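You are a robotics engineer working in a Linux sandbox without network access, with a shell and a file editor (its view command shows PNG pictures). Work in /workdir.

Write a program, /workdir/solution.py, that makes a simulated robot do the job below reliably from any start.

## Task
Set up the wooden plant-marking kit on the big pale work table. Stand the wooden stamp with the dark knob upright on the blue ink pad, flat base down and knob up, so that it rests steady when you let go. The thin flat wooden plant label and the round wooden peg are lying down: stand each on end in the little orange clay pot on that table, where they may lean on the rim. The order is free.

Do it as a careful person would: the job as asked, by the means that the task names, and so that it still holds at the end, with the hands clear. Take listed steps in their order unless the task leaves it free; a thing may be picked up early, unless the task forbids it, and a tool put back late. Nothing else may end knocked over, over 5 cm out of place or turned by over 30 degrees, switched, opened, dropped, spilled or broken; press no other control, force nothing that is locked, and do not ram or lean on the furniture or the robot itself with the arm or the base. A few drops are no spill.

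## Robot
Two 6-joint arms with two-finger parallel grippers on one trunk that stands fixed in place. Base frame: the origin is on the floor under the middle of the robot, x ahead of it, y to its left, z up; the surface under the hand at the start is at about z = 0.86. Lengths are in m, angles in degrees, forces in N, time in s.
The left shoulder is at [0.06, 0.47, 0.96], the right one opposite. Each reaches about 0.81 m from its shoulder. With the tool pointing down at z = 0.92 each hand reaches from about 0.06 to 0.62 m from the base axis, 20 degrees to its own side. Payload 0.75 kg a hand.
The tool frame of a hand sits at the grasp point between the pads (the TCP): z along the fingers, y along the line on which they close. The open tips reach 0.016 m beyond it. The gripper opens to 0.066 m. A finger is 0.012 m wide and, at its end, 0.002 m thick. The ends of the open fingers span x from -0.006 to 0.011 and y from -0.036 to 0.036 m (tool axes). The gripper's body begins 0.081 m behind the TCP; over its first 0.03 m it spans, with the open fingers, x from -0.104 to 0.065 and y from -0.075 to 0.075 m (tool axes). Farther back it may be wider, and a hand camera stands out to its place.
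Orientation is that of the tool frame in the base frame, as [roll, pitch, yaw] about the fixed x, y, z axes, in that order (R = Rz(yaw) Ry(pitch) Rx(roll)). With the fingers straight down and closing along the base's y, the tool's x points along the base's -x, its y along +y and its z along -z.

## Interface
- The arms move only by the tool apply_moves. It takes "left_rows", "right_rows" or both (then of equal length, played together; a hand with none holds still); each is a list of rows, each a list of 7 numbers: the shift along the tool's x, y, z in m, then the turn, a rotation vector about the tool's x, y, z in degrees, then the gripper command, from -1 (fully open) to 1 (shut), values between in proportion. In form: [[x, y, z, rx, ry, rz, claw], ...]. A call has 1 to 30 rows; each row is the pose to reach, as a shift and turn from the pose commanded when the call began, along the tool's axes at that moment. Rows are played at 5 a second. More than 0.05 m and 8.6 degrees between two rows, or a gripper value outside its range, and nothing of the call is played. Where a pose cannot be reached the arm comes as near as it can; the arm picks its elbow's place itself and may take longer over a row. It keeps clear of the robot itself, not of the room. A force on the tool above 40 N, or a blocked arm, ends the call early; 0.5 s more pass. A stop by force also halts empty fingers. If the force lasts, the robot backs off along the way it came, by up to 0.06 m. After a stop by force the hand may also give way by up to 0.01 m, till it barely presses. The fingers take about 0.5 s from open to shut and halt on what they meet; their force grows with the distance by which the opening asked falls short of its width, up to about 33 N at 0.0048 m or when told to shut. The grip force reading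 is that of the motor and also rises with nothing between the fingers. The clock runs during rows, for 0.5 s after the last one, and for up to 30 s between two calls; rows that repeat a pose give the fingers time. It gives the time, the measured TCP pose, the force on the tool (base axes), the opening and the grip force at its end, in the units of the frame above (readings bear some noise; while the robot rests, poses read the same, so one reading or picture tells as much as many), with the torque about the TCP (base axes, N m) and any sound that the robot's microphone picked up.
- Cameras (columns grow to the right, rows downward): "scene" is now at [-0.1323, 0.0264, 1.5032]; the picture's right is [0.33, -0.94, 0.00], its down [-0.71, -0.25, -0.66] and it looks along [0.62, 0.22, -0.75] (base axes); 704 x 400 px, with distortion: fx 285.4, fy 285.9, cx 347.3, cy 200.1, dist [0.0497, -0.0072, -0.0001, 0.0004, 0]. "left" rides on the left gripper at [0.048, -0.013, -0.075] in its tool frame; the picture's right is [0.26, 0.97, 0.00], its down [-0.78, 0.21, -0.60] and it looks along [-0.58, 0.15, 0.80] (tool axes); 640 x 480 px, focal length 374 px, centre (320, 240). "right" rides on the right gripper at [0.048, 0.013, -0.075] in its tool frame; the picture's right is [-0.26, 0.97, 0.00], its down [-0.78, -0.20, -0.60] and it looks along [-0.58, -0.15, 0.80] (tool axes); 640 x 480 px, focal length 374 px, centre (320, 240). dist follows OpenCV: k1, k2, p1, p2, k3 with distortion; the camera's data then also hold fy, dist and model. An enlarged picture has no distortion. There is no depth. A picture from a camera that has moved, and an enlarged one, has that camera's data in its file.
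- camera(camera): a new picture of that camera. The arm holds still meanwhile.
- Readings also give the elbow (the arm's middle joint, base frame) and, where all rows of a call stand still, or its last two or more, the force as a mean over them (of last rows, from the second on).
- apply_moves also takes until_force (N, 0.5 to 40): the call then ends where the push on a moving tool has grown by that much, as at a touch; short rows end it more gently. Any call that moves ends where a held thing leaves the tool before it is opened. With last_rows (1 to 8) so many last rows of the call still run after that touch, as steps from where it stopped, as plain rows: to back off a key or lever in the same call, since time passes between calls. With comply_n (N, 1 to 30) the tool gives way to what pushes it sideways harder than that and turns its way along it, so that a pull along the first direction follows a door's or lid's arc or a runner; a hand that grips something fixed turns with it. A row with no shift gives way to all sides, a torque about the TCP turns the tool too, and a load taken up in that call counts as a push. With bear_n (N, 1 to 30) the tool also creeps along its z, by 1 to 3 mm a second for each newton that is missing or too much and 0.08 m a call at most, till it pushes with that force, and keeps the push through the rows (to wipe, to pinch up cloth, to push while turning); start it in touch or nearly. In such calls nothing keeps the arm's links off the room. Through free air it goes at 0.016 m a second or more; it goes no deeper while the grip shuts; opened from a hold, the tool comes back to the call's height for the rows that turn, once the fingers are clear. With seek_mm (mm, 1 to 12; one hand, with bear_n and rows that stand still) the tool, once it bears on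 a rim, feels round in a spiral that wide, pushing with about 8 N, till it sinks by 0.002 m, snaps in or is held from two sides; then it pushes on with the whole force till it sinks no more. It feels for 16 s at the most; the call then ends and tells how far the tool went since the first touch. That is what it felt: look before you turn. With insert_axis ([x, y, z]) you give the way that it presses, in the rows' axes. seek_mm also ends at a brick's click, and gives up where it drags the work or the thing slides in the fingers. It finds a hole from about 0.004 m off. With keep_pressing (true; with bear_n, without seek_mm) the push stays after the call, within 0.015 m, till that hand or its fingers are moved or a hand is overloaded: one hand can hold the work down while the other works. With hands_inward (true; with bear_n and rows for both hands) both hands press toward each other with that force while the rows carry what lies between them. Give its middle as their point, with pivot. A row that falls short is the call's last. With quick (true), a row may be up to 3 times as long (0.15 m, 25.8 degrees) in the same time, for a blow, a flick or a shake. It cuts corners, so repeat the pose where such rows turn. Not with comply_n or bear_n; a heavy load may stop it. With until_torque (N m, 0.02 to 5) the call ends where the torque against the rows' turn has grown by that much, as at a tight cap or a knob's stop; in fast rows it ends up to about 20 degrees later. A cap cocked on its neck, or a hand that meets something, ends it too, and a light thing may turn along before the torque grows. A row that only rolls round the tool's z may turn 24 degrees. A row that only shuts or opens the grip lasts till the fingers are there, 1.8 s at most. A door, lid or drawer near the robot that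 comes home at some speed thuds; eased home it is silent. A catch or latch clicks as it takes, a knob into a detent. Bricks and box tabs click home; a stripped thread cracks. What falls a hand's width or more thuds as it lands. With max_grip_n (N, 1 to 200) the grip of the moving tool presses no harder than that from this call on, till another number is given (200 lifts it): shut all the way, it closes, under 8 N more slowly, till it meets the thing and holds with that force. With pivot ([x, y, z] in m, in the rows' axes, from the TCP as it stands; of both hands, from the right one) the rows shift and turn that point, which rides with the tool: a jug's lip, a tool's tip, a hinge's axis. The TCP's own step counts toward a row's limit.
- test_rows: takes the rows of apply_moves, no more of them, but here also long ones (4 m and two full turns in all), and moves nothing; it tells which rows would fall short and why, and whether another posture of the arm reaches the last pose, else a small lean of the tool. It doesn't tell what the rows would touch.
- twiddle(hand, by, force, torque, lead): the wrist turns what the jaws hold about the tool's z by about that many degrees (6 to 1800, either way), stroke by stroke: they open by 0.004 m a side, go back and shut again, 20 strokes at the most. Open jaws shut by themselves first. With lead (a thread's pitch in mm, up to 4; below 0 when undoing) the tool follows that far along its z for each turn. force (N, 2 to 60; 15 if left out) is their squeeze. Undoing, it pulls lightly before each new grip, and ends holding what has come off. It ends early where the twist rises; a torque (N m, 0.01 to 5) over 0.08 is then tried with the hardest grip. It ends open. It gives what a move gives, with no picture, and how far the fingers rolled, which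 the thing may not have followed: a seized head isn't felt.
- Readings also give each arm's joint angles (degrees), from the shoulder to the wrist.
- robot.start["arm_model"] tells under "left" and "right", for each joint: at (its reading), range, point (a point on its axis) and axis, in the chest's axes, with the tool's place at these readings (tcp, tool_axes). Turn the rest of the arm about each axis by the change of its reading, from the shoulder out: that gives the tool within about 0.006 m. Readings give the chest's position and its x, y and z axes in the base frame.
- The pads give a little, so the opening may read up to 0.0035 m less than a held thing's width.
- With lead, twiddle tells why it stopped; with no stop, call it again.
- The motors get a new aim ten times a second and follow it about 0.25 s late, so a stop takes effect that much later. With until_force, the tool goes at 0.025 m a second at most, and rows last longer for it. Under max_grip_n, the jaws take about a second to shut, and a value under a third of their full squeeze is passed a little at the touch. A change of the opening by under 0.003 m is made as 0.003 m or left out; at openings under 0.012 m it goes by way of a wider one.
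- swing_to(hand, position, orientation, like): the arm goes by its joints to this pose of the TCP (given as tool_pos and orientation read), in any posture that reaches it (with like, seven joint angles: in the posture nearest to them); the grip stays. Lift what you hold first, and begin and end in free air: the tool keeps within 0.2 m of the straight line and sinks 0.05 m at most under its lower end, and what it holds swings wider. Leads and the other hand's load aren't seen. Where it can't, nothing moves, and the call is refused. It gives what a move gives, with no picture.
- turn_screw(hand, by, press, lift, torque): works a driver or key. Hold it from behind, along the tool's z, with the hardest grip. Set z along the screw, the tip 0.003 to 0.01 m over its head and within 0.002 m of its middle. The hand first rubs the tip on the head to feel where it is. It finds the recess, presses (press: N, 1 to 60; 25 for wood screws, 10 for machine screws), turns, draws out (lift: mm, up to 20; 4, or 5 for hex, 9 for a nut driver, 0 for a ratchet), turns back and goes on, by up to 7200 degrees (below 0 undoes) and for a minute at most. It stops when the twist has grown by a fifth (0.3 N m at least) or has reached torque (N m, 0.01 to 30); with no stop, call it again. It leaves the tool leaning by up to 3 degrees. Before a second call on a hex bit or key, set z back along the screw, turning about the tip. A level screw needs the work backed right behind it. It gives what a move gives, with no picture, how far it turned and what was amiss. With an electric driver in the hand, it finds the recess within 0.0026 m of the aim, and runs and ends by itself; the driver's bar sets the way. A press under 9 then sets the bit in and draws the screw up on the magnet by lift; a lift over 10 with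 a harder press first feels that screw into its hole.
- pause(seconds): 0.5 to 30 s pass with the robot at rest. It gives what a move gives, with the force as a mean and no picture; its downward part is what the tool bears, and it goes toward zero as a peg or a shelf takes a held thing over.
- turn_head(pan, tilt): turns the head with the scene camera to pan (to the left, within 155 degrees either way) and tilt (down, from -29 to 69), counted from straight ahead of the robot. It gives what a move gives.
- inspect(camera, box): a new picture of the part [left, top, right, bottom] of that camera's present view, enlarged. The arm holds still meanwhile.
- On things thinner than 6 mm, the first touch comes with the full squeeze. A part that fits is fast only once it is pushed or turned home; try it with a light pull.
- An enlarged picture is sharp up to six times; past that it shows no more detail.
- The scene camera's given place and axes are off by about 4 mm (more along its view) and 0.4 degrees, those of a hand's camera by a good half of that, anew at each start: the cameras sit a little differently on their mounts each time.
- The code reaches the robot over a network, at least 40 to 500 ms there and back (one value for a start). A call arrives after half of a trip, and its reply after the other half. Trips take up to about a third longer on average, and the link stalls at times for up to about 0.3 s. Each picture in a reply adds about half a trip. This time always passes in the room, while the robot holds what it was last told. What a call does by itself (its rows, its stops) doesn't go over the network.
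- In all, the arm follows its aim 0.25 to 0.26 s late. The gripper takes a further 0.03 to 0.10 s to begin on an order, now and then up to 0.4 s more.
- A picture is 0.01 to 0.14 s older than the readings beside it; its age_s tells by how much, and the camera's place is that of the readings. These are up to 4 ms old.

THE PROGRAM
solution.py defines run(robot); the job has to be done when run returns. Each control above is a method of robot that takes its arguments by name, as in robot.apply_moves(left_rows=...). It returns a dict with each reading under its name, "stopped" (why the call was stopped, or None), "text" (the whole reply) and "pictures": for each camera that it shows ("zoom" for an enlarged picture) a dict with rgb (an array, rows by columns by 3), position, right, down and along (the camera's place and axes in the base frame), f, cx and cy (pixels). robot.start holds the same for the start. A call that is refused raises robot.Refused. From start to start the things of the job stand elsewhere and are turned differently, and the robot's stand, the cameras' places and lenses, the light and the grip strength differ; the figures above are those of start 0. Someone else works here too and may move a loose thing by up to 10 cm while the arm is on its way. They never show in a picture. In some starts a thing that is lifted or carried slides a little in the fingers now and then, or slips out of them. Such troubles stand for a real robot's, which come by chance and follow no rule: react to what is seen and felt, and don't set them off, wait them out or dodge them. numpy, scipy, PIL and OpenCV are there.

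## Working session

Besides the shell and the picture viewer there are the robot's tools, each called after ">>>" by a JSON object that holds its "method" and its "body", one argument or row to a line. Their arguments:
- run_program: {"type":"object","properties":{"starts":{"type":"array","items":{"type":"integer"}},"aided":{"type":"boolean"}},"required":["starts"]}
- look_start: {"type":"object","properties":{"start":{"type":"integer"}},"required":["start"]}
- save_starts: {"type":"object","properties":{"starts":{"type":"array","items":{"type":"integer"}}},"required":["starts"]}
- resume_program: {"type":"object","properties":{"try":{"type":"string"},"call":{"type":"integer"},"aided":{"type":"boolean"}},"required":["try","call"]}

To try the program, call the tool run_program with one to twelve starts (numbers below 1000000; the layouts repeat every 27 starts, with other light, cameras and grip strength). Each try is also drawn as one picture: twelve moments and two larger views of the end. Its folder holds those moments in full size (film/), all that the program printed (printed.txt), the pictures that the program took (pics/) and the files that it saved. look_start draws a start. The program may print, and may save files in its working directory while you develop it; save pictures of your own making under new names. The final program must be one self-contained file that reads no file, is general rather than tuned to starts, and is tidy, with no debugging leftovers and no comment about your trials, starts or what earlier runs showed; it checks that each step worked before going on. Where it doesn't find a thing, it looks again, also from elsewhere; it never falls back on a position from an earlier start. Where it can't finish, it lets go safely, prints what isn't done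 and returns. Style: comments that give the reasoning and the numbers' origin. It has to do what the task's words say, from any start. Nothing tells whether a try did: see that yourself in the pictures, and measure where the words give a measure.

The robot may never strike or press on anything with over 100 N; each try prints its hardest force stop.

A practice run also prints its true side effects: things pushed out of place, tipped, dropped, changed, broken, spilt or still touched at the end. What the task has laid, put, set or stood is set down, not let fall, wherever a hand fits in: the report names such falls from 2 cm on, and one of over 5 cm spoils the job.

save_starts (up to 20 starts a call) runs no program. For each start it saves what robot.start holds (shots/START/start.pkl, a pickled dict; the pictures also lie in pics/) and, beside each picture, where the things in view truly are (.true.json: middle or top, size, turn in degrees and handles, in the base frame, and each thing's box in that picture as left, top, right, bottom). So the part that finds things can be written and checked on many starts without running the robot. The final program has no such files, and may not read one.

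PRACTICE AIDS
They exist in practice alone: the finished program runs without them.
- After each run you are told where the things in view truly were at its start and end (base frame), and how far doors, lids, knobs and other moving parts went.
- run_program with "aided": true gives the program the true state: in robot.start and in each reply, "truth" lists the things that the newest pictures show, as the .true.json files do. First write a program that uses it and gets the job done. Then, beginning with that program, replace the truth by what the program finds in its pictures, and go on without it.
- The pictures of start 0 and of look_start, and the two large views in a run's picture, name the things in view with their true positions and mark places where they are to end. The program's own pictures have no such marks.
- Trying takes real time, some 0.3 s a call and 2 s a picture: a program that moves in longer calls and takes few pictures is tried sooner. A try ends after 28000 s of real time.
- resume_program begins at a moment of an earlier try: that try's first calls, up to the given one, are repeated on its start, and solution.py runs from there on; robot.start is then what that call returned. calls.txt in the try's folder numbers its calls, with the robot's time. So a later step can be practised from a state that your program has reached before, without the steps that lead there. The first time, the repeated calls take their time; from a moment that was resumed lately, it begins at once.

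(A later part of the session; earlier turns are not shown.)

>>> {"method": "run_program", "body": {
  "starts": [41,53,52,51,44,33,38,27],
  "aided": true
}}

```text
start 41: the program ran to its end; ended at 257 s after 148 calls; force stops 0; side effects: none; picture: runs/015_start41/film.png
truly, at the start (base frame, m): rubber stamp middle [0.31, 0.077, 0.896], turned 163.0 degrees; ink pad middle [0.477, 0.168, 0.867], turned 100.0 degrees; dolly peg middle [0.574, -0.245, 0.867], turned 135.0 degrees; seedling pot middle [0.578, -0.072, 0.894], turned 107.0 degrees; plant label middle [0.306, -0.134, 0.862], turned -70.0 degrees; grain mill crank middle [0.647, 0.157, 0.965], turned to 0.0 degrees (shut 0.0, open 360.0); coffee mill crank middle [0.669, -0.24, 1.051], turned to 0.0 degrees (shut 0.0, open 360.0)
truly, at the end (base frame, m): rubber stamp middle [0.475, 0.166, 0.911], turned 131.0 degrees; ink pad middle [0.477, 0.168, 0.867], turned 100.0 degrees; dolly peg middle [0.572, -0.054, 0.916], turned 105.0 degrees; seedling pot middle [0.578, -0.072, 0.894], turned 107.0 degrees; plant label middle [0.605, -0.073, 0.924], turned -95.0 degrees
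truly, parts that move: grain mill crank turns from 0 (shut) to 360 (open) degrees: 0 at the start, 0 to 0 on the way, 0 at the end; coffee mill crank turns from 0 (shut) to 360 (open) degrees: 0 at the start, 0 to 0 on the way, 0 at the end; citrus press ram slides from 0 (shut) to 75 (open) mm: 0 at the start, 0 to 0 on the way, 0 at the end; citrus press lever turns from 0 (shut) to 110 (open) degrees: 0 at the start, 0 to 0 on the way, 0 at the end; nutcracker ram slides from 0 (shut) to 60 (open) mm: 0 at the start, 0 to 0 on the way, 0 at the end
94 Trying again: neither arm can bring the peg to the pot.
98 Trying again: neither arm can bring the peg to the pot.
148 Done: the stamp stands on the pad, the peg and the label in the pot.

start 53: the program ran to its end; ended at 277 s after 192 calls; force stops 0; side effects: egg stamp tipped; egg stamp was dropped, not set down; picture: runs/015_start53/film.png
truly, at the start (base frame, m): rubber stamp middle [0.3, 0.091, 0.896], turned -180.0 degrees; ink pad middle [0.552, 0.068, 0.867], turned -132.0 degrees; dolly peg middle [0.423, -0.177, 0.867], turned -139.0 degrees; seedling pot middle [0.518, -0.068, 0.894], turned -3.0 degrees; plant label middle [0.349, 0.002, 0.862], turned -22.0 degrees; coffee mill crank middle [0.669, -0.04, 1.051], turned to 0.0 degrees (shut 0.0, open 360.0)
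truly, at the end (base frame, m): rubber stamp middle [0.597, 0.03, 0.879], turned -131.0 degrees; ink pad middle [0.552, 0.068, 0.867], turned -132.0 degrees; dolly peg middle [0.524, -0.057, 0.909], turned -82.0 degrees; seedling pot middle [0.518, -0.068, 0.894], turned -3.0 degrees; plant label middle [0.496, -0.06, 0.919], turned -113.0 degrees
truly, parts that move: coffee mill crank turns from 0 (shut) to 360 (open) degrees: 0 at the start, 0 to 0 on the way, 0 at the end; grain mill crank turns from 0 (shut) to 360 (open) degrees: 0 at the start, 0 to 0 on the way, 0 at the end; citrus press ram slides from 0 (shut) to 75 (open) mm: 0 at the start, 0 to 0 on the way, 0 at the end; nutcracker ram slides from 0 (shut) to 60 (open) mm: 0 at the start, 0 to 0 on the way, 0 at the end; citrus press lever turns from 0 (shut) to 110 (open) degrees: 0 at the start, 0 to 0 on the way, 0 at the end; nutcracker lever turns from 0 (shut) to 110 (open) degrees: 0 at the start, 0 to 0 on the way, 0 at the end
51 Trying again: neither arm can bring the stamp to the pad.
54 Trying again: neither arm can bring the stamp to the pad.
148 Trying again: neither arm can bring the stamp to the pad.
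152 Trying again: neither arm can bring the stamp to the pad.
156 Trying again: neither arm can bring the stamp to the pad.
160 Trying again: neither arm can bring the stamp to the pad.
164 Trying again: neither arm can bring the stamp to the pad.
168 Trying again: neither arm can bring the stamp to the pad.
172 Trying again: neither arm can bring the stamp to the pad.
176 Trying again: neither arm can bring the stamp to the pad.
180 Trying again: neither arm can bring the stamp to the pad.
184 Trying again: neither arm can bring the stamp to the pad.
188 Trying again: neither arm can bring the stamp to the pad.
192 Not done: the stamp is not seen standing at the pad.

start 52: the program ran to its end; ended at 183 s after 131 calls; force stops 0; side effects: none; picture: runs/015_start52/film.png
truly, at the start (base frame, m): rubber stamp middle [0.358, 0.199, 0.896], turned 58.0 degrees; ink pad middle [0.446, 0.183, 0.867], turned -61.0 degrees; dolly peg middle [0.455, -0.088, 0.867], turned -120.0 degrees; seedling pot middle [0.339, -0.015, 0.894], turned -24.0 degrees; plant label middle [0.225, 0.187, 0.862], turned -19.0 degrees; coffee mill crank middle [0.619, 0.01, 1.051], turned to 0.0 degrees (shut 0.0, open 360.0); grain mill crank middle [0.597, 0.407, 0.965], turned to 0.0 degrees (shut 0.0, open 360.0)
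truly, at the end (base frame, m): rubber stamp middle [0.449, 0.183, 0.911], turned 102.0 degrees; ink pad middle [0.446, 0.183, 0.867], turned -61.0 degrees; dolly peg middle [0.357, -0.007, 0.916], turned 29.0 degrees; seedling pot middle [0.339, -0.015, 0.894], turned -24.0 degrees; plant label middle [0.32, 0.002, 0.922], turned -131.0 degrees; nutcracker ram middle [0.65, -0.57, 1.05], slid to 0.0 (shut 0.0, open 0.06); grain mill crank middle [0.597, 0.407, 0.965], turned to 0.0 degrees (shut 0.0, open 360.0)
truly, parts that move: coffee mill crank turns from 0 (shut) to 360 (open) degrees: 0 at the start, 0 to 0 on the way, 0 at the end; grain mill crank turns from 0 (shut) to 360 (open) degrees: 0 at the start, 0 to 0 on the way, 0 at the end; nutcracker ram slides from 0 (shut) to 60 (open) mm: 0 at the start, 0 to 0 on the way, 0 at the end; citrus press ram slides from 0 (shut) to 75 (open) mm: 0 at the start, 0 to 0 on the way, 0 at the end; nutcracker lever turns from 0 (shut) to 110 (open) degrees: 0 at the start, 0 to 0 on the way, 0 at the end; citrus press lever turns from 0 (shut) to 110 (open) degrees: 0 at the start, 0 to 0 on the way, 0 at the end
131 Done: the stamp stands on the pad, the peg and the label in the pot.

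start 51: the program ran to its end; ended at 233 s after 185 calls; force stops 0; side effects: none; picture: runs/015_start51/film.png
truly, at the start (base frame, m): rubber stamp middle [0.429, 0.445, 0.896], turned -6.0 degrees; ink pad middle [0.441, 0.359, 0.867], turned -90.0 degrees; dolly peg middle [0.303, 0.047, 0.867], turned 145.0 degrees; seedling pot middle [0.298, 0.17, 0.894], turned 159.0 degrees; plant label middle [0.328, 0.345, 0.862], turned 7.0 degrees; grain mill crank middle [0.597, 0.407, 0.965], turned to 0.0 degrees (shut 0.0, open 360.0); citrus press ram middle [0.65, -0.35, 1.122], slid to 0.0 (shut 0.0, open 0.075); nutcracker ram middle [0.65, -0.57, 1.05], slid to 0.0 (shut 0.0, open 0.06); nutcracker lever middle [0.715, -0.606, 1.182], turned to 0.0 degrees (shut 0.0, open 110.0); citrus press lever middle [0.716, -0.386, 1.294], turned to 0.0 degrees (shut 0.0, open 110.0)
truly, at the end (base frame, m): rubber stamp middle [0.438, 0.357, 0.911], turned -65.0 degrees; ink pad middle [0.441, 0.359, 0.867], turned -90.0 degrees; dolly peg middle [0.282, 0.159, 0.913], turned 34.0 degrees; seedling pot middle [0.298, 0.17, 0.894], turned 159.0 degrees; plant label middle [0.318, 0.188, 0.922], turned -43.0 degrees; nutcracker ram middle [0.65, -0.57, 1.05], slid to 0.0 (shut 0.0, open 0.06); grain mill crank middle [0.597, 0.407, 0.965], turned to 0.0 degrees (shut 0.0, open 360.0)
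truly, parts that move: grain mill crank turns from 0 (shut) to 360 (open) degrees: 0 at the start, 0 to 0 on the way, 0 at the end; citrus press ram slides from 0 (shut) to 75 (open) mm: 0 at the start, 0 to 0 on the way, 0 at the end; nutcracker ram slides from 0 (shut) to 60 (open) mm: 0 at the start, 0 to 0 on the way, 0 at the end; nutcracker lever turns from 0 (shut) to 110 (open) degrees: 0 at the start, 0 to 0 on the way, 0 at the end; citrus press lever turns from 0 (shut) to 110 (open) degrees: 0 at the start, 0 to 0 on the way, 0 at the end; coffee mill crank turns from 0 (shut) to 360 (open) degrees: 0 at the start, 0 to 0 on the way, 0 at the end
185 Done: the stamp stands on the pad, the peg and the label in the pot.

start 44: the program ran to its end; ended at 248 s after 184 calls; force stops 0; side effects: none; picture: runs/015_start44/film.png
truly, at the start (base frame, m): rubber stamp middle [0.423, 0.107, 0.896], turned -19.0 degrees; ink pad middle [0.517, 0.082, 0.867], turned 55.0 degrees; dolly peg middle [0.493, -0.228, 0.867], turned -177.0 degrees; seedling pot middle [0.5, -0.063, 0.894], turned 87.0 degrees; plant label middle [0.418, -0.047, 0.862], turned -13.0 degrees; coffee mill crank middle [0.619, 0.06, 1.051], turned to 0.0 degrees (shut 0.0, open 360.0); citrus press ram middle [0.65, -0.3, 1.122], slid to 0.0 (shut 0.0, open 0.075); drinking glass middle [0.65, -0.3, 0.91], turned -71.0 degrees
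truly, at the end (base frame, m): rubber stamp middle [0.513, 0.086, 0.911], turned 58.0 degrees; ink pad middle [0.517, 0.082, 0.867], turned 55.0 degrees; dolly peg middle [0.503, -0.045, 0.915], turned 87.0 degrees; seedling pot middle [0.5, -0.063, 0.894], turned 88.0 degrees; plant label middle [0.492, -0.087, 0.921], turned 155.0 degrees; grain mill crank middle [0.597, 0.457, 0.965], turned to 0.0 degrees (shut 0.0, open 360.0); nutcracker ram middle [0.65, -0.52, 1.05], slid to 0.0 (shut 0.0, open 0.06)
truly, parts that move: coffee mill crank turns from 0 (shut) to 360 (open) degrees: 0 at the start, 0 to 0 on the way, 0 at the end; citrus press ram slides from 0 (shut) to 75 (open) mm: 0 at the start, 0 to 0 on the way, 0 at the end; grain mill crank turns from 0 (shut) to 360 (open) degrees: 0 at the start, 0 to 0 on the way, 0 at the end; nutcracker ram slides from 0 (shut) to 60 (open) mm: 0 at the start, 0 to 0 on the way, 0 at the end; nutcracker lever turns from 0 (shut) to 110 (open) degrees: 0 at the start, 0 to 0 on the way, 0 at the end; citrus press lever turns from 0 (shut) to 110 (open) degrees: 0 at the start, 0 to 0 on the way, 0 at the end; passata mill crank turns from 0 (shut) to 360 (open) degrees: 0 at the start, 0 to 0 on the way, 0 at the end
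106 Trying again: the label is not properly in the fingers.
122 Trying again: the label is not where it was.
184 Done: the stamp stands on the pad, the peg and the label in the pot.

start 33: the program ran to its end; ended at 242 s after 141 calls; force stops 0; side effects: none; picture: runs/015_start33/film.png
truly, at the start (base frame, m): rubber stamp middle [0.316, 0.243, 0.896], turned 150.0 degrees; ink pad middle [0.6, 0.133, 0.867], turned 77.0 degrees; dolly peg middle [0.411, -0.193, 0.867], turned 139.0 degrees; seedling pot middle [0.447, 0.132, 0.894], turned 13.0 degrees; plant label middle [0.327, -0.047, 0.862], turned 44.0 degrees; coffee mill crank middle [0.669, 0.01, 1.051], turned to 0.0 degrees (shut 0.0, open 360.0)
truly, at the end (base frame, m): rubber stamp middle [0.603, 0.132, 0.911], turned -117.0 degrees; ink pad middle [0.6, 0.133, 0.867], turned 77.0 degrees; dolly peg middle [0.448, 0.147, 0.914], turned 100.0 degrees; seedling pot middle [0.446, 0.132, 0.894], turned 15.0 degrees; plant label middle [0.427, 0.114, 0.923], turned 130.0 degrees
truly, parts that move: coffee mill crank turns from 0 (shut) to 360 (open) degrees: 0 at the start, 0 to 0 on the way, 0 at the end; grain mill crank turns from 0 (shut) to 360 (open) degrees: 0 at the start, 0 to 0 on the way, 0 at the end; citrus press ram slides from 0 (shut) to 75 (open) mm: 0 at the start, 0 to 0 on the way, 0 at the end; nutcracker ram slides from 0 (shut) to 60 (open) mm: 0 at the start, 0 to 0 on the way, 0 at the end; citrus press lever turns from 0 (shut) to 110 (open) degrees: 0 at the start, 0 to 0 on the way, 0 at the end; nutcracker lever turns from 0 (shut) to 110 (open) degrees: 0 at the start, 0 to 0 on the way, 0 at the end
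141 Done: the stamp stands on the pad, the peg and the label in the pot.

start 38: the program ran to its end; ended at 239 s after 151 calls; force stops 0; side effects: none; picture: runs/015_start38/film.png
truly, at the start (base frame, m): rubber stamp middle [0.382, 0.027, 0.896], turned 114.0 degrees; ink pad middle [0.517, 0.123, 0.867], turned 167.0 degrees; dolly peg middle [0.253, -0.299, 0.867], turned 176.0 degrees; seedling pot middle [0.334, -0.199, 0.894], turned 20.0 degrees; plant label middle [0.339, -0.084, 0.862], turned -69.0 degrees; coffee mill crank middle [0.619, -0.04, 1.051], turned to 0.0 degrees (shut 0.0, open 360.0); citrus press ram middle [0.65, -0.4, 1.122], slid to 0.0 (shut 0.0, open 0.075); drinking glass middle [0.65, -0.4, 0.91], turned -71.0 degrees
truly, at the end (base frame, m): rubber stamp middle [0.513, 0.137, 0.911], turned 157.0 degrees; ink pad middle [0.517, 0.123, 0.867], turned 167.0 degrees; dolly peg middle [0.352, -0.208, 0.913], turned 156.0 degrees; seedling pot middle [0.334, -0.199, 0.894], turned 20.0 degrees; plant label middle [0.318, -0.18, 0.92], turned 43.0 degrees; nutcracker ram middle [0.65, -0.62, 1.05], slid to 0.0 (shut 0.0, open 0.06); citrus press ram middle [0.65, -0.4, 1.122], slid to 0.0 (shut 0.0, open 0.075); grain mill crank middle [0.597, 0.357, 0.965], turned to 0.0 degrees (shut 0.0, open 360.0)
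truly, parts that move: coffee mill crank turns from 0 (shut) to 360 (open) degrees: 0 at the start, 0 to 0 on the way, 0 at the end; citrus press ram slides from 0 (shut) to 75 (open) mm: 0 at the start, 0 to 0 on the way, 0 at the end; grain mill crank turns from 0 (shut) to 360 (open) degrees: 0 at the start, 0 to 0 on the way, 0 at the end; nutcracker ram slides from 0 (shut) to 60 (open) mm: 0 at the start, 0 to 0 on the way, 0 at the end; citrus press lever turns from 0 (shut) to 110 (open) degrees: 0 at the start, 0 to 0 on the way, 0 at the end; nutcracker lever turns from 0 (shut) to 110 (open) degrees: 0 at the start, 0 to 0 on the way, 0 at the end
98 Trying again: the label is not where it was.
151 Done: the stamp stands on the pad, the peg and the label in the pot.

start 27: the program ran to its end; ended at 220 s after 154 calls; force stops 0; side effects: none; picture: runs/015_start27/film.png
truly, at the start (base frame, m): rubber stamp middle [0.306, 0.234, 0.896], turned -30.0 degrees; ink pad middle [0.546, 0.146, 0.867], turned -108.0 degrees; dolly peg middle [0.368, -0.087, 0.867], turned 133.0 degrees; seedling pot middle [0.358, 0.096, 0.894], turned 80.0 degrees; plant label middle [0.258, -0.02, 0.862], turned -145.0 degrees; coffee mill crank middle [0.619, -0.04, 1.051], turned to 0.0 degrees (shut 0.0, open 360.0); grain mill crank middle [0.597, 0.357, 0.965], turned to 0.0 degrees (shut 0.0, open 360.0)
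truly, at the end (base frame, m): rubber stamp middle [0.546, 0.144, 0.911], turned -91.0 degrees; ink pad middle [0.546, 0.146, 0.867], turned -108.0 degrees; dolly peg middle [0.355, 0.115, 0.916], turned 102.0 degrees; seedling pot middle [0.357, 0.095, 0.894], turned 80.0 degrees; plant label middle [0.359, 0.072, 0.919], turned 12.0 degrees; nutcracker ram middle [0.65, -0.62, 1.05], slid to 0.0 (shut 0.0, open 0.06); citrus press ram middle [0.65, -0.4, 1.122], slid to 0.0 (shut 0.0, open 0.075)
truly, parts that move: coffee mill crank turns from 0 (shut) to 360 (open) degrees: 0 at the start, 0 to 0 on the way, 0 at the end; grain mill crank turns from 0 (shut) to 360 (open) degrees: 0 at the start, 0 to 0 on the way, 0 at the end; nutcracker ram slides from 0 (shut) to 60 (open) mm: 0 at the start, 0 to 0 on the way, 0 at the end; citrus press ram slides from 0 (shut) to 75 (open) mm: 0 at the start, 0 to 0 on the way, 0 at the end; citrus press lever turns from 0 (shut) to 110 (open) degrees: 0 at the start, 0 to 0 on the way, 0 at the end; nutcracker lever turns from 0 (shut) to 110 (open) degrees: 0 at the start, 0 to 0 on the way, 0 at the end
154 Done: the stamp stands on the pad, the peg and the label in the pot.
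```

```bash
cd /workdir && python3 dev/sm.py 015 | cut -c1-400; sed -n '10,48p' runs/015_start53/events.txt | cut -c1-150; echo; grep -E "^ *(3[0-9]|4[0-9]|5[0-9]) " runs/015_start38/events.txt | grep -E "settle|measure|lower|find stamp|plan_goal|look" | head -12 | cut -c1-150
```

```text
015_start27 |stamp g22.7 c0.7 mh3,4,4,-1,0,-0 loT-15. |label |peg loT-15. g11.0 c2.5 mh-2,-2,-0,0,-2,-0 loF-13.5 p:15/0.63 |label loT-11.6 g16.9 c2.8 mh4,1,-1,-0,-0,0 BFalse p:23/0.36 mh-3,-2,2,0,-0,-0 ASIDE c1.1 mh0,-1,-1,0,1,-0 loF-14. p:27/0.78 l:30/0.86 p:10/0.57 <154 Done: the stamp stands on the pad,>
015_start33 |stamp g23.2 c0.8 mh2,0,-0,-0,0,-0 loT-9. |label |peg loT-8.6 g10.7 c2.4 mh-4,-2,-2,0,0,-0 loF-11.7 p:24/0.68 |label loT-7.3 g16.8 c1.7 mh-2,-1,-2,0,0,-1 loF-13.1 p:21/0.88 l:24/0.62 l:24/0.26 l:21/0.78 <141 Done: the stamp stands on the pad,>
015_start38 |stamp g24.8 c0.5 mh2,0,-0,0,1,0 loT0.6 |label |peg loT-5.9 g11.2 c1.9 mh-2,-1,-1,0,0,-0 loF-13.7 p:18/0.73 |label BNone <98 the label is not where it was.> p:18/0.74 |label loT-10.2 g16.9 c3.2 mh1,-0,2,0,0,-0 loF-13.5 p:25/0.78 l:28/0.75 l:13/0.26 l:25/0.85 <151 Done: the stamp stands on the pad,>
015_start41 |stamp g23.8 c0.7 mh3,-2,2,-0,4,-1 c0.8 mh0,1,0,-1,-0,0 loT-14.5 |label |peg loT-6.7 g12.2 c1.4 mh4,-1,-9,0,5,-0 c1.1 mh1,-0,-1,0,0,-0 loF-15.4 |label |peg <94 neither arm can bring the peg to t> |label |peg <98 neither arm can bring the peg to t> |label loT-10.4 g16.8 c0.9 mh0,0,-1,-0,0,0 loF-12.6 l:11/0.78 p:27/0.47 <148 Done: the stamp stands on the pad,>
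015_start44 |stamp g24.1 c2.2 mh-0,-1,0,0,-0,-2 loT-9.3 |label |peg loT-7.3 g10.9 c2.5 mh-0,0,1,-0,1,0 loF-11.9 p:13/0.65 |label loT-2.4 g0.0 <106 the label is not properly in the f> p:13/0.65 |label BFalse <122 the label is not where it was.> p:13/0.65 |label loT-11.3 g16.8 c2.9 mhNO p:13/0.66 mh-2,-1,1,-0,0,-0 ASIDE c0.8 mh2,-0,-1,0,0,-0 loF-14.9 p:16/0.63 l:23/0.75 p:16/0.63 <184 Done: the stam
015_start51 |stamp g23.2 c0.4 mh4,1,-1,-0,3,0 BFalse mh-1,1,2,-1,-1,0 ASIDE c0.2 mh3,0,-2,0,2,-0 BFalse mh-2,1,2,-1,-2,0 ASIDE c0.4 mh2,-2,-2,1,1,-0 BFalse mh1,0,1,0,-1,-0 ASIDE c0.5 mh0,1,-0,0,0,0 BFalse mh-1,1,2,-0,-1,0 ASIDE c0.5 mh2,-2,-1,0,1,-0 loT-18.5 |label |peg loT-5.2 g10.9 c1.6 mh-0,4,1,-0,-0,1 loF-13.9 p:13/0.70 |label loT-7.9 g17.0 c1.3 mh-8,2,9,-0,-5,0 c0.6 mh1,0,0,-0,-0,0 loF-11.6 p
015_start52 |stamp g23.4 c0.3 mh2,-1,-4,0,0,2 loT-9.1 |label |peg loT-8. g10.9 c2.4 mh0,-2,-2,0,1,-0 loF-11.6 p:11/0.73 |label loT-5.4 g16.8 c2.6 mh1,0,-2,-0,1,0 loF-12.9 p:19/0.81 l:22/0.81 l:1/0.31 l:25/0.82 <131 Done: the stamp stands on the pad,>
015_start53 |stamp g24.7 c0.5 mh-3,-1,2,0,-2,-2 loT13.7 |stamp <51 neither arm can bring the stamp to> |stamp <54 neither arm can bring the stamp to> |label |peg loT-7.5 g11.0 c1.9 mh-2,-1,-3,0,1,-0 loT-9.6 p:31/0.63 |label loT-6.4 g16.7 c3.6 mhNO p:31/0.60 mh-0,1,-2,-0,0,0 ASIDE c4.0 mhNO BNone loF-13.2 p:29/0.66 l:30/0.67 p:31/0.60 |stamp <148 neither arm can bring the stamp to> p:29/0.66 l:30/0
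 14  12.5 plan_transfer right stamp cost 1.2 tilt 50
 16  30.2 travel left [  33.  -12.  110.   26.   64. -105.] miss [-0.6 -0.4  0.5  0.7  0.1  0. ] open 0.0661
 17  30.2 look left stamp ['label', 'peg', 'pot', 'stamp'] [-1.  -2.9  0.8] mm [ 1.1 -1.2  1.5] deg
 17  30.2 confirm [0. 0. 0.]
 18  32.6 travel left [ 45.  14.  96.  32.  66. -87.] miss [ 0.2 -0.1  0.3 -0.4  0.1 -0.5] open 0.0661
 19  34.0 grip 0.066 -> 0.0661 0.0 N
 20  34.0 look left stamp ['label', 'peg', 'stamp'] [-4.1 -2.  -2.2] mm [ 0.2 -0.4  0. ] deg
 20  34.0 confirm [0. 0. 0.]
 22  36.4 settle [295.   85.2 939.8] miss [-1.3 -0.2 -0. ] mm [-0.4 -0.   0.1] deg
 23  36.4 look left stamp ['label', 'peg', 'stamp'] [-0.1 -0.4 -1.3] mm [-0.1  0.  -0.1] deg
 23  36.4 confirm [0. 0. 0.]
 27  40.7 settle [295.   85.2 919.8] miss [ 0.7 -1.3  3.1] mm [-0.2 -0.5 -0.4] deg
 28  42.4 grip 0.000 -> 0.0247 33.4 N
 29  44.3 plan_goal cost 0.5 tilt 30
 30  47.3 travel left [ 33.  43.  44.  18.  68. -40.] miss [-0.   0.8 -0.9  0.4  0.7  0.4] open 0.0243
 31  47.3 look left pad ['peg', 'pot'] [ 0.1  0.8 -0.1] mm [ 0.  -0.   0.1] deg
 32  47.3 in_place True pad
 32  47.3 measure_hold True tool frame foot [-2.6 -1.1  1.8] mm [ 0.1 -2.2 -1.5] deg, middle [-1.4 -0.6  1.2]
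 34  50.0 settle [546.5  77.2 974.5] miss [ 0.9 -0.2  1.6] mm [-0.1 -0.3 -0.1] deg
 38  54.0 settle [550.5  67.  955.4] miss [-1.3  1.9 -1.6] mm [ 0.4  0.6 -0.1] deg
 40  55.0 in_place True pad
 43  58.4 lower True [-0.3 -1.7 13.7] mm [-0.8 -0.9 -0.4] deg F [-2.7, 2.1, -8.6]
 44  59.9 grip 0.046 -> 0.0464 0.1 N
 47  68.3 travel left [-23. -23.  93.   0. 110. -23.] miss [-2.  -1.6  1.3  1.4 -0.8 -1.9] open 0.0464
 48  69.8 grip 0.066 -> 0.0661 0.1 N
 50  69.8 find pad [551.3  62.2 867.5] lean 0
 50  69.8 find pot [516.2 -74.7 894. ] lean 0
 51  69.8 find stamp [587.3  12.8 880.4] lean 106
 51  69.8 find peg [ 420.2 -183.5  867. ] lean 90
 51  69.8 find label [345.3  -4.2 862. ] lean 90
 51  69.8 plan_transfer left stamp cost inf tilt 10
 51  69.8 plan_transfer right stamp cost inf tilt 10
 51  69.8 PRINT Trying again: neither arm can bring the stamp to the pad.
 53  69.8 find pad [551.3  62.2 867.5] lean 0
 53  69.8 find pot [516.2 -74.7 894. ] lean 0
 54  69.8 find stamp [587.2  12.8 880.4] lean 106
 54  69.8 find peg [ 420.2 -183.5  867. ] lean 90
 54  69.8 find label [345.3  -4.2 862. ] lean 90
 54  69.8 plan_transfer left stamp cost inf tilt 10

 31  43.7 plan_goal cost 0.5 tilt 10
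 33  46.5 look left pad ['pad'] [ 2.1 -5.3  1.2] mm [-0.4 -0.1 -0.1] deg
 34  46.5 measure_hold True tool frame foot [ 2.4  0.1 -0.3] mm [0.1 1.4 0.1] deg, middle [ 1.5  0.2 -0.1]
 36  49.3 settle [508.4 121.6 979.5] miss [-0.   1.6 -2.1] mm [0.4 0.4 0.2] deg
 40  53.4 settle [510.3 118.2 957.8] miss [ 2.3 -1.9  2.2] mm [-0.5 -0.9  0. ] deg
 46  58.6 lower True [0.3 0.3 0.6] mm [-0.   0.1 -0.1] deg F [-2.3, 0.6, -8.6]
 53  68.9 find stamp [499.4 135.3 911. ] lean 0
 55  77.9 look right peg ['label', 'pad', 'peg', 'pot', 'stamp'] [-11.2   2.1   2.5] mm [0.1 0.3 3.1] deg
 58  83.5 look right peg ['peg'] [-0.8  0.6 -0.1] mm [-0.3 -0.1  0.4] deg
 59  85.3 settle [ 285.9 -298.8  896.2] miss [ 0.4  0.2 -0.2] mm [ 0.2  0.  -0.3] deg
```

```bash
cd /workdir && ls && cat src/a_geom.py src/b_arm.py
```

```text
build.sh
dev
mont.py
pics
runs
shots
show.py
solution.py
src
start0
v
"""Set up the plant-marking kit: the stamp onto the ink pad, the peg and the label into the pot.

The head camera surveys the table and fixes the frame that all work is done in. Each arm is
matched to that frame by its hand camera, because its motors misread the hand by several degrees.
One thing at a time is planned, picked, carried and set down; then the table is surveyed anew,
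so whatever was moved or has slipped is simply found where it now is and done again.
Lengths are in m and angles in degrees; a pose is a 4 x 4 matrix in the base frame.
"""
from collections import namedtuple
from itertools import combinations

import cv2
import numpy as np
from scipy.ndimage import binary_closing, label as number_blobs, map_coordinates
from scipy.sparse.csgraph import dijkstra
from scipy.spatial.transform import Rotation

TABLE = 0.86  # height of the table top, from the robot's description
X, Y, Z = range(3)


class Setback(Exception):
    """A step did not work as planned; the table has to be looked at again."""


# ---------------------------------------------------------------------------------- poses

def turn(axis, angle):
    """Poses turned about X, Y or Z, for an angle or an array of them."""
    a = np.radians(angle)
    i, j = (axis + 1) % 3, (axis + 2) % 3
    pose = np.tile(np.eye(4), np.shape(a) + (1, 1))
    pose[..., i, i] = pose[..., j, j] = np.cos(a)
    pose[..., j, i], pose[..., i, j] = np.sin(a), -np.sin(a)
    return pose


def shift(x=0.0, y=0.0, z=0.0):
    """Poses shifted by numbers or arrays."""
    offset = np.stack(np.broadcast_arrays(x, y, z), -1)
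    pose = np.tile(np.eye(4), offset.shape[:-1] + (1, 1))
    pose[..., :3, 3] = offset
    return pose


def pointing(heading, tilt):
    """The tool tilted from straight down toward a heading, its fingers closing level."""
    return turn(Z, heading) @ turn(Y, 180 - np.asarray(tilt))


def twisted(twist, pivot):
    """The motion that turns by twist[:3] (radians) about a pivot and shifts by twist[3:]."""
    pose = np.eye(4)
    pose[:3, :3] = Rotation.from_rotvec(twist[:3]).as_matrix()
    pose[:3, 3] = pivot - pose[:3, :3] @ pivot + twist[3:]
    return pose


def camera_pose(shot):
    pose = shift(*shot["position"])
    pose[:3, :3] = np.column_stack([shot["right"], shot["down"], shot["along"]])
    return pose


def place(pose):
    return pose[..., :3, 3]


def carry(pose, points):
    """Points given in a pose's frame, in the frame outside it."""
    return points @ np.swapaxes(pose[..., :3, :3], -1, -2) + place(pose)[..., None, :]


def step_between(a, b):
    """Shift and rotation vector from pose a to pose b, along a's axes."""
    step = np.linalg.inv(a) @ b
    return place(step), Rotation.from_matrix(step[:3, :3]).as_rotvec(degrees=True)


def blend(a, b, share):
    offset, rotation = step_between(a, b)
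    return a @ twisted(np.r_[np.radians(rotation), offset] * share, np.zeros(3))


def grid(*axes):
    """All combinations of the given values, one flat array for each."""
    return [m.ravel() for m in np.meshgrid(*axes, indexing="ij")]


def ramp(value, zero, one):
    return np.clip((value - zero) / (one - zero), 0, 1)


def bearing(direction):
    return np.degrees(np.arctan2(direction[Y], direction[X]))


def norm(vectors):
    return np.linalg.norm(vectors, axis=-1)


# --------------------------------------------------------------------------------- the kit

Part = namedtuple("Part", "colour round points")  # a convex piece of a thing


def block(colour, length, width, low, high):
    return Part(colour, False, np.column_stack(
        grid([-length / 2, length / 2], [-width / 2, width / 2], [low, high])))


def lathed(colour, *profile):
    """A round piece through the given (radius, height) pairs."""
    a = np.linspace(0, 2 * np.pi, 20, endpoint=False)
    return Part(colour, True, np.vstack(
        [np.c_[r * np.cos(a), r * np.sin(a), np.full(20, z)] for r, z in profile]))


# Sizes are those of the outlines in enlarged pictures. Each thing's frame has its origin in the
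# middle of its foot and z up through it, as it is to stand in the end.
SHAPES = {
    "pad": [block("blue", 0.085, 0.056, 0, 0.011), block("blue", 0.077, 0.052, 0.011, 0.015)],
    "pot": [lathed("clay", (0.025, 0), (0.033, 0.054)),
            lathed("clay", (0.0366, 0.054), (0.037, 0.068))],
    "stamp": [block("varnish", 0.0495, 0.022, 0, 0.018),
              lathed("knob", (0.007, 0.018), (0.006, 0.042)),
              lathed("knob", (0.006, 0.042), (0.0138, 0.056), (0.0115, 0.072)),
              # A sticker on one side has the table's own colour, so it counts for nothing.
              Part(None, False, np.column_stack(grid([-0.021, 0.021], [-0.011], [0, 0.016])))],
    "peg": [lathed("wood", (0.0045, 0), (0.0065, 0.003), (0.0065, 0.082), (0.0045, 0.085)),
            lathed("wood", (0.004, 0.0864), (0.0066, 0.0893), (0.0074, 0.0926),
                   (0.0066, 0.0959), (0.002, 0.1))],
    "label": [block("pale", 0.004, 0.018, 0, 0.12)],
    # No part of the kit: a mill's crank handle, from its free end.
    "handle": [lathed("wood", (0.006, 0), (0.012, 0.015), (0.0125, 0.035), (0.007, 0.076))],
}
HEIGHT = {kind: max(part.points[:, Z].max() for part in parts) for kind, parts in SHAPES.items()}
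KIT = ("pad", "pot", "stamp", "peg", "label")
WIDTH = {"stamp": 0.0276, "peg": 0.013, "label": 0.018}  # between the fingers
KNOB = 0.056  # height of the knob's widest ring
POT_FLOOR, POT_MOUTH_RADIUS = 0.007, 0.031
STICKS = ("peg", "label")
GOAL = {"stamp": "pad", "peg": "pot", "label": "pot"}


class Thing:
    def __init__(self, kind, pose):
        self.kind, self.pose = kind, pose

    def at(self, height):
        """The point of its axis at that height over its foot."""
        return place(self.pose) + height * self.pose[:3, Z]

    @property
    def middle(self):
        return self.at(HEIGHT[self.kind] / 2)

    @property
    def lean(self):
        return np.degrees(np.arccos(np.clip(self.pose[2, Z], -1, 1)))

    @property
    def standing(self):
        """On one end or the other, leaning by 50 degrees at most."""
        return abs(self.lean - 90) > 40

    def moved(self, motion):
        return Thing(self.kind, motion @ self.pose)

    def reversed(self):
        """The same place taken up with the ends swapped."""
        return Thing(self.kind, self.pose @ shift(z=HEIGHT[self.kind]) @ turn(X, 180))

    def parts(self):
        """Its pieces as they show: deep in the pot a stick has the clay's colour, so is cut off."""
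        parts = [part._replace(points=carry(self.pose, part.points)) for part in SHAPES[self.kind]]
        if self.kind in STICKS and self.standing:
            for _, _, points in parts:
                points += np.maximum(TABLE + 0.05 - points[:, Z:], 0) * self.pose[:3, Z] / self.pose[Z, Z]
        return parts

    def solids(self):
        return [Solid(self.pose, part.points.min(0), part.points.max(0), part.round)
                for part in SHAPES[self.kind] if part.colour]


class Solid:
    """A box, or a cylinder along its frame's z, for the arm to keep clear of."""

    def __init__(self, pose, low, high, is_round=False):
        low, high = np.array(low), np.array(high)
        self.inward = np.linalg.inv(pose @ shift(*(low + high) / 2))
        self.half, self.round = (high - low) / 2, is_round

    def distance(self, points):
        local = np.abs(points @ self.inward[:3, :3].T + place(self.inward))
        x, y, z = np.moveaxis(local - self.half, -1, 0)
        if self.round:
            x = y = np.hypot(local[..., X], local[..., Y]) - self.half[X]
        outside = np.maximum(x, 0) ** 2 + np.maximum(z, 0) ** 2
        if not self.round:
            outside += np.maximum(y, 0) ** 2
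        return np.sqrt(outside) + np.minimum(np.maximum(np.maximum(x, y), z), 0)


# --------------------------------------------------------------------------------- one arm

# Link lengths from robot.start["arm_model"]; the six moving joints from the shoulder out.
ELBOW_AHEAD, UPPER_ARM, FOREARM, HAND = 0.06, 0.3, 0.3, 0.2
# Joint ranges in use: inside the true ones by what calibration may add, and off the straight
# elbow and the straight wrist, where a small step of the tool swings the joints wide.
JOINT_LOW = np.array([-60, -70, 26, -160, 20, -162])
JOINT_HIGH = np.array([170, 66, 145, 160, 119, 162])
OPEN = 0.066
TIP = np.array([0.0025, 0, 0.016])  # middle of the fingertips' edge in the tool frame
TIP_HALF_WIDTH = 0.005

# Balls (x, y, z, radius; mm, tool frame) that cover the hand as the head camera shows it.
FINGER_BALLS = np.array([(2.5, 1, 10, 6), (1, 3, -3, 11), (7, 6, -20, 11), (-7, 6, -20, 11),
                         (13, 9, -40, 13), (-13, 9, -40, 13), (11, 12, -62, 16),
                         (-11, 12, -62, 16)]) / 1000
BODY_BALLS = np.array([(4, y, -89, 27) for y in (-55, -20, 20, 55)]  # rail
                      + [(53, -11, -83, 18), (53, 11, -83, 18)]  # camera, on either hand
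                      + [(-12, 0, -118, 36), (-58, 0, -117, 30), (-88, 0, -117, 35)]  # motor, mount
                      + [(0, 0, -160, 38), (0, 0, -200, 42)]) / 1000  # wrist
FOREARM_BALLS = np.array([(0, 0, z, 0.04) for z in np.linspace(0, 0.25, 6)])


def link_frames(sign, joints):
    """Poses of the forearm and of the tool; sign is -1 for the left arm, 1 for the right."""
    q = np.moveaxis(joints, -1, 0)
    forearm = (shift(0.06, -0.47 * sign, 0.96) @ turn(Z, sign * q[0]) @ turn(Y, q[1])
               @ shift(ELBOW_AHEAD, 0, UPPER_ARM) @ turn(Y, q[2]))
    tool = (forearm @ turn(Z, sign * q[3]) @ shift(z=FOREARM) @ turn(Y, q[4])
            @ turn(Z, sign * q[5]) @ shift(z=HAND))
    return forearm, tool


def solve_joints(sign, pose):
    """Elbow-up joints for tool poses. Out of reach, the elbow comes out straight."""
    x, y, z = np.moveaxis(place(pose) - HAND * pose[..., :3, Z] - [0.06, -0.47 * sign, 0.96], -1, 0)
    heading, out = np.degrees(np.arctan2(y, x)), np.hypot(x, y)
    span, upper = np.hypot(out, z), np.hypot(ELBOW_AHEAD, UPPER_ARM)

    def corner(beside, opposite):
        cosine = (beside ** 2 + span ** 2 - opposite ** 2) / (2 * beside * span)
        return np.degrees(np.arccos(np.clip(cosine, -1, 1)))

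    slope = np.degrees(np.arctan2(out, z))
    shoulder = slope - corner(upper, FOREARM) - np.degrees(np.arctan2(ELBOW_AHEAD, UPPER_ARM))
    forearm = slope + corner(FOREARM, upper)
    m = turn(Y, -forearm) @ turn(Z, -heading) @ pose
    return np.stack([sign * heading, shoulder, forearm - shoulder,
                     sign * np.degrees(np.arctan2(m[..., 1, 2], m[..., 0, 2])),
                     np.degrees(np.arccos(np.clip(m[..., 2, 2], -1, 1))),
                     sign * np.degrees(np.arctan2(m[..., 2, 1], -m[..., 2, 0]))], -1)


class Arm:
    """An arm that knows how wrong its readings are and how far its soft joints trail."""

    def __init__(self, robot, side):
        self.robot, self.side = robot, side
        self.sign = -1 if side == "left" else 1
        # The error is told as six joint offsets and a shift of the shoulder, with their
        # covariance: the hand is off by up to 7 degrees, mostly in the wrist's two rolls...
        self.error = np.zeros(9)
        self.doubt = np.diag(np.array([0.7, 1.1, 1.0, 3.3, 1.7, 2.7, 0.007, 0.007, 0.007]) ** 2)
        # ...yet in a usual working posture by only some millimetres at the fingertips...
        tips = self.sensitivity(np.array([40.0, 15, 65, 0, 100, 0]))[3:]
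        self.learn(tips, np.zeros(3), np.eye(3) * 0.004 ** 2)
        # ...to which the head camera's own error adds (4 mm and 0.4 degrees at 0.8 m).
        self.doubt[6:, 6:] += np.diag([0.008, 0.007, 0.003]) ** 2
        # How far each joint's command has to lead it, going down (row 0) and up (row 1).
        # These are a little under what joint friction takes; every free move refines them.
        self.lead = np.array([[-0.1, -1.1, -0.7, -0.2, -0.3, -0.3], [0.1, 0.5, 0.3, 0.2, 0.3, 0.3]])
        self.rising = np.zeros(6, int)
        self.claw = -1.0
        self.held = None  # the thing in the fingers, in the tool frame
        self.taken_at = None  # the tool's pose when it took that thing
        self.note(robot.start)
        self.aim = self.read_pose
        self.mount = np.linalg.inv(self.read_pose) @ camera_pose(robot.start["pictures"][side])

    def note(self, reply):
        self.read_pose = shift(*reply[f"{self.side}_tool_pos"])
        self.read_pose[:3, :3] = Rotation.from_euler(
            "xyz", reply[f"{self.side}_orientation"], degrees=True).as_matrix()
        self.opening = reply[f"{self.side}_opening"]

    # Where the arm truly is.

    @property
    def joints(self):
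        return solve_joints(self.sign, self.read_pose) + self.error[:6]

    @property
    def pose(self):
        return self.pose_at(self.joints)

    def pose_at(self, joints):
        return shift(*self.error[6:]) @ link_frames(self.sign, joints)[1]

    def joints_for(self, pose):
        return solve_joints(self.sign, shift(*-self.error[6:]) @ pose)

    def sensitivity(self, joints):
        """The tool's twist about the TCP for a unit of each of the nine errors."""
        small = 0.01
        pose, nudged = self.pose_at(joints), self.pose_at(joints + small * np.eye(6))
        spin = Rotation.from_matrix(nudged[:, :3, :3] @ pose[:3, :3].T).as_rotvec()
        return np.c_[np.c_[spin, place(nudged) - place(pose)].T / small, np.eye(6)[:, 3:]]

    def learn(self, rows, surprise, noise):
        """Kalman step: rows @ error was measured that much beyond what was believed."""
        gain = self.doubt @ rows.T @ np.linalg.inv(rows @ self.doubt @ rows.T + noise)
        self.error = self.error + gain @ surprise
        self.doubt = self.doubt - gain @ rows @ self.doubt

    def balls(self, joints, opening, held=None):
        """Centres and radii of the balls round the arm: first the body's, then the fingers',
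        then those of a held thing."""
        finger = FINGER_BALLS + [0, opening / 2, 0, 0]
        hand = [BODY_BALLS, finger, finger * [1, -1, 1, 1]] + ([cover(held)] if held else [])
        hand = np.vstack(hand)
        forearm, tool = link_frames(self.sign, joints)
        centres = [carry(forearm, FOREARM_BALLS[:, :3]), carry(tool, hand[:, :3])]
        return np.concatenate(centres, -2) + self.error[6:], np.r_[FOREARM_BALLS[:, 3], hand[:, 3]]

    # Moving.

    def play(self, aims, **options):
        """Command a chain of tool poses, cut into rows and calls that the robot accepts."""
        chain = [self.aim]
        for aim in aims:
            offset, rotation = step_between(chain[-1], aim)
            count = int(max(norm(offset) / 0.045, norm(rotation) / 8)) + 1
            chain += [blend(chain[-1], aim, (k + 1) / count) for k in range(count)]
        for first in range(1, len(chain), 22):  # 22 rows stay under half a turn
            rows = [[*map(float, np.r_[step_between(self.aim, aim)]), self.claw]
                    for aim in chain[first:first + 22]]
            reply = self.robot.apply_moves(**{f"{self.side}_rows": rows}, **options)
            self.aim = chain[first:first + 22][-1]
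            self.note(reply)
            offset, rotation = step_between(self.aim, self.read_pose)
            # Friction alone leaves a stretched arm up to 45 mm behind its aim.
            short = any("out of reach" in name for name in reply) or norm(offset) > 0.07
            if reply["stopped"] or short or norm(rotation) > 12:
                self.halt(reply)
                raise Setback(f"the {self.side} arm was stopped ({reply['stopped'] or 'short'})")

    def halt(self, reply):
        """Aim at where the tool is, so that rows count from a known pose again."""
        self.aim = self.read_pose
        if not reply["stopped"]:  # a stop by force has done that already
            self.note(self.robot.swing_to(hand=self.side, position=reply[f"{self.side}_tool_pos"],
                                          orientation=reply[f"{self.side}_orientation"]))

    def follow(self, path, free=True):
        """Go through a path of true joints, leading each joint by its friction."""
        began, reached, aims = self.joints, self.joints, []
        for joints in path:
            moving = np.abs(joints - reached) > 0.08  # less is lost in the readings' rounding
            self.rising = np.where(moving, joints > reached, self.rising)
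            reached = np.where(moving, joints, reached)
            command = joints - self.error[:6] + self.lead[self.rising, range(6)]
            aims.append(link_frames(self.sign, command)[1])
        # The error drifts with posture: by about this much over a swing of 60 degrees.
        drift = np.array([0.1, 0.1, 0.1, 0.25, 0.25, 0.25, 0.0015, 0.0015, 0.0015])
        self.doubt = self.doubt + np.diag(drift ** 2) * np.abs(path[-1] - began).max() / 60
        self.play(aims)
        if free:
            self.lead[self.rising, range(6)] += np.clip(path[-1] - self.joints, -1, 1)
            self.lead = np.clip(self.lead, -4, 4)

    def line(self, pose, pace=0.012, free=True):
        """A straight move at so many metres a row."""
        here = self.pose
        offset, rotation = step_between(here, pose)
        count = int(max(norm(offset) / pace, norm(rotation) / 4)) + 1
        poses = [blend(here, pose, (k + 1) / count) for k in range(count)]
        self.follow(self.joints_for(np.array(poses)), free)

    def settle(self, pose, within=0.0015):
        """A straight move, repeated while the soft joints leave the tool short of the pose."""
        for _ in range(4):
            offset, rotation = step_between(self.pose, pose)
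            if norm(offset) < within and norm(rotation) < 1:
                break
            self.line(pose)

    def lower(self, depth):
        """Go down in small steps and tell whether something stopped the hand on the way.

        Friction drowns light forces, so touch is told from the hand staying behind: it gives
        about 2.3 N a millimetre, so 3.5 mm is a gentle 8 N, which is then taken off again.
        """
        start = self.pose
        for down in np.linspace(0, depth, int(depth / 0.003) + 2)[1:]:
            wanted = shift(z=-down) @ start
            self.follow([self.joints_for(wanted)], free=False)
            behind = place(self.pose)[Z] - place(wanted)[Z]
            if behind > 0.0035:
                self.play([shift(z=behind) @ self.aim])
                return True
        return False

    def grip(self, opening):
        self.claw = float(np.clip(1 - 2 * opening / OPEN, -1, 1))
        self.play([self.aim] * 3)


def cover(thing):
    """Balls (x, y, z, radius) that cover a stick or the stamp."""
    if thing.kind == "stamp":
        balls = [(x, 0, 0.013, 0.015) for x in (-0.015, 0, 0.015)]
        balls += [(0, 0, 0.036, 0.008), (0, 0, KNOB + 0.002, 0.015)]
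    elif thing.kind == "label":
        balls = [(0, y, z, 0.004) for y in (-0.006, 0.006) for z in np.linspace(0.003, 0.117, 10)]
    else:
        balls = [(0, 0, z, 0.007) for z in np.linspace(0.006, 0.094, 9)]
    balls = np.array(balls)
    return np.c_[carry(thing.pose, balls[:, :3]), balls[:, 3]]
```

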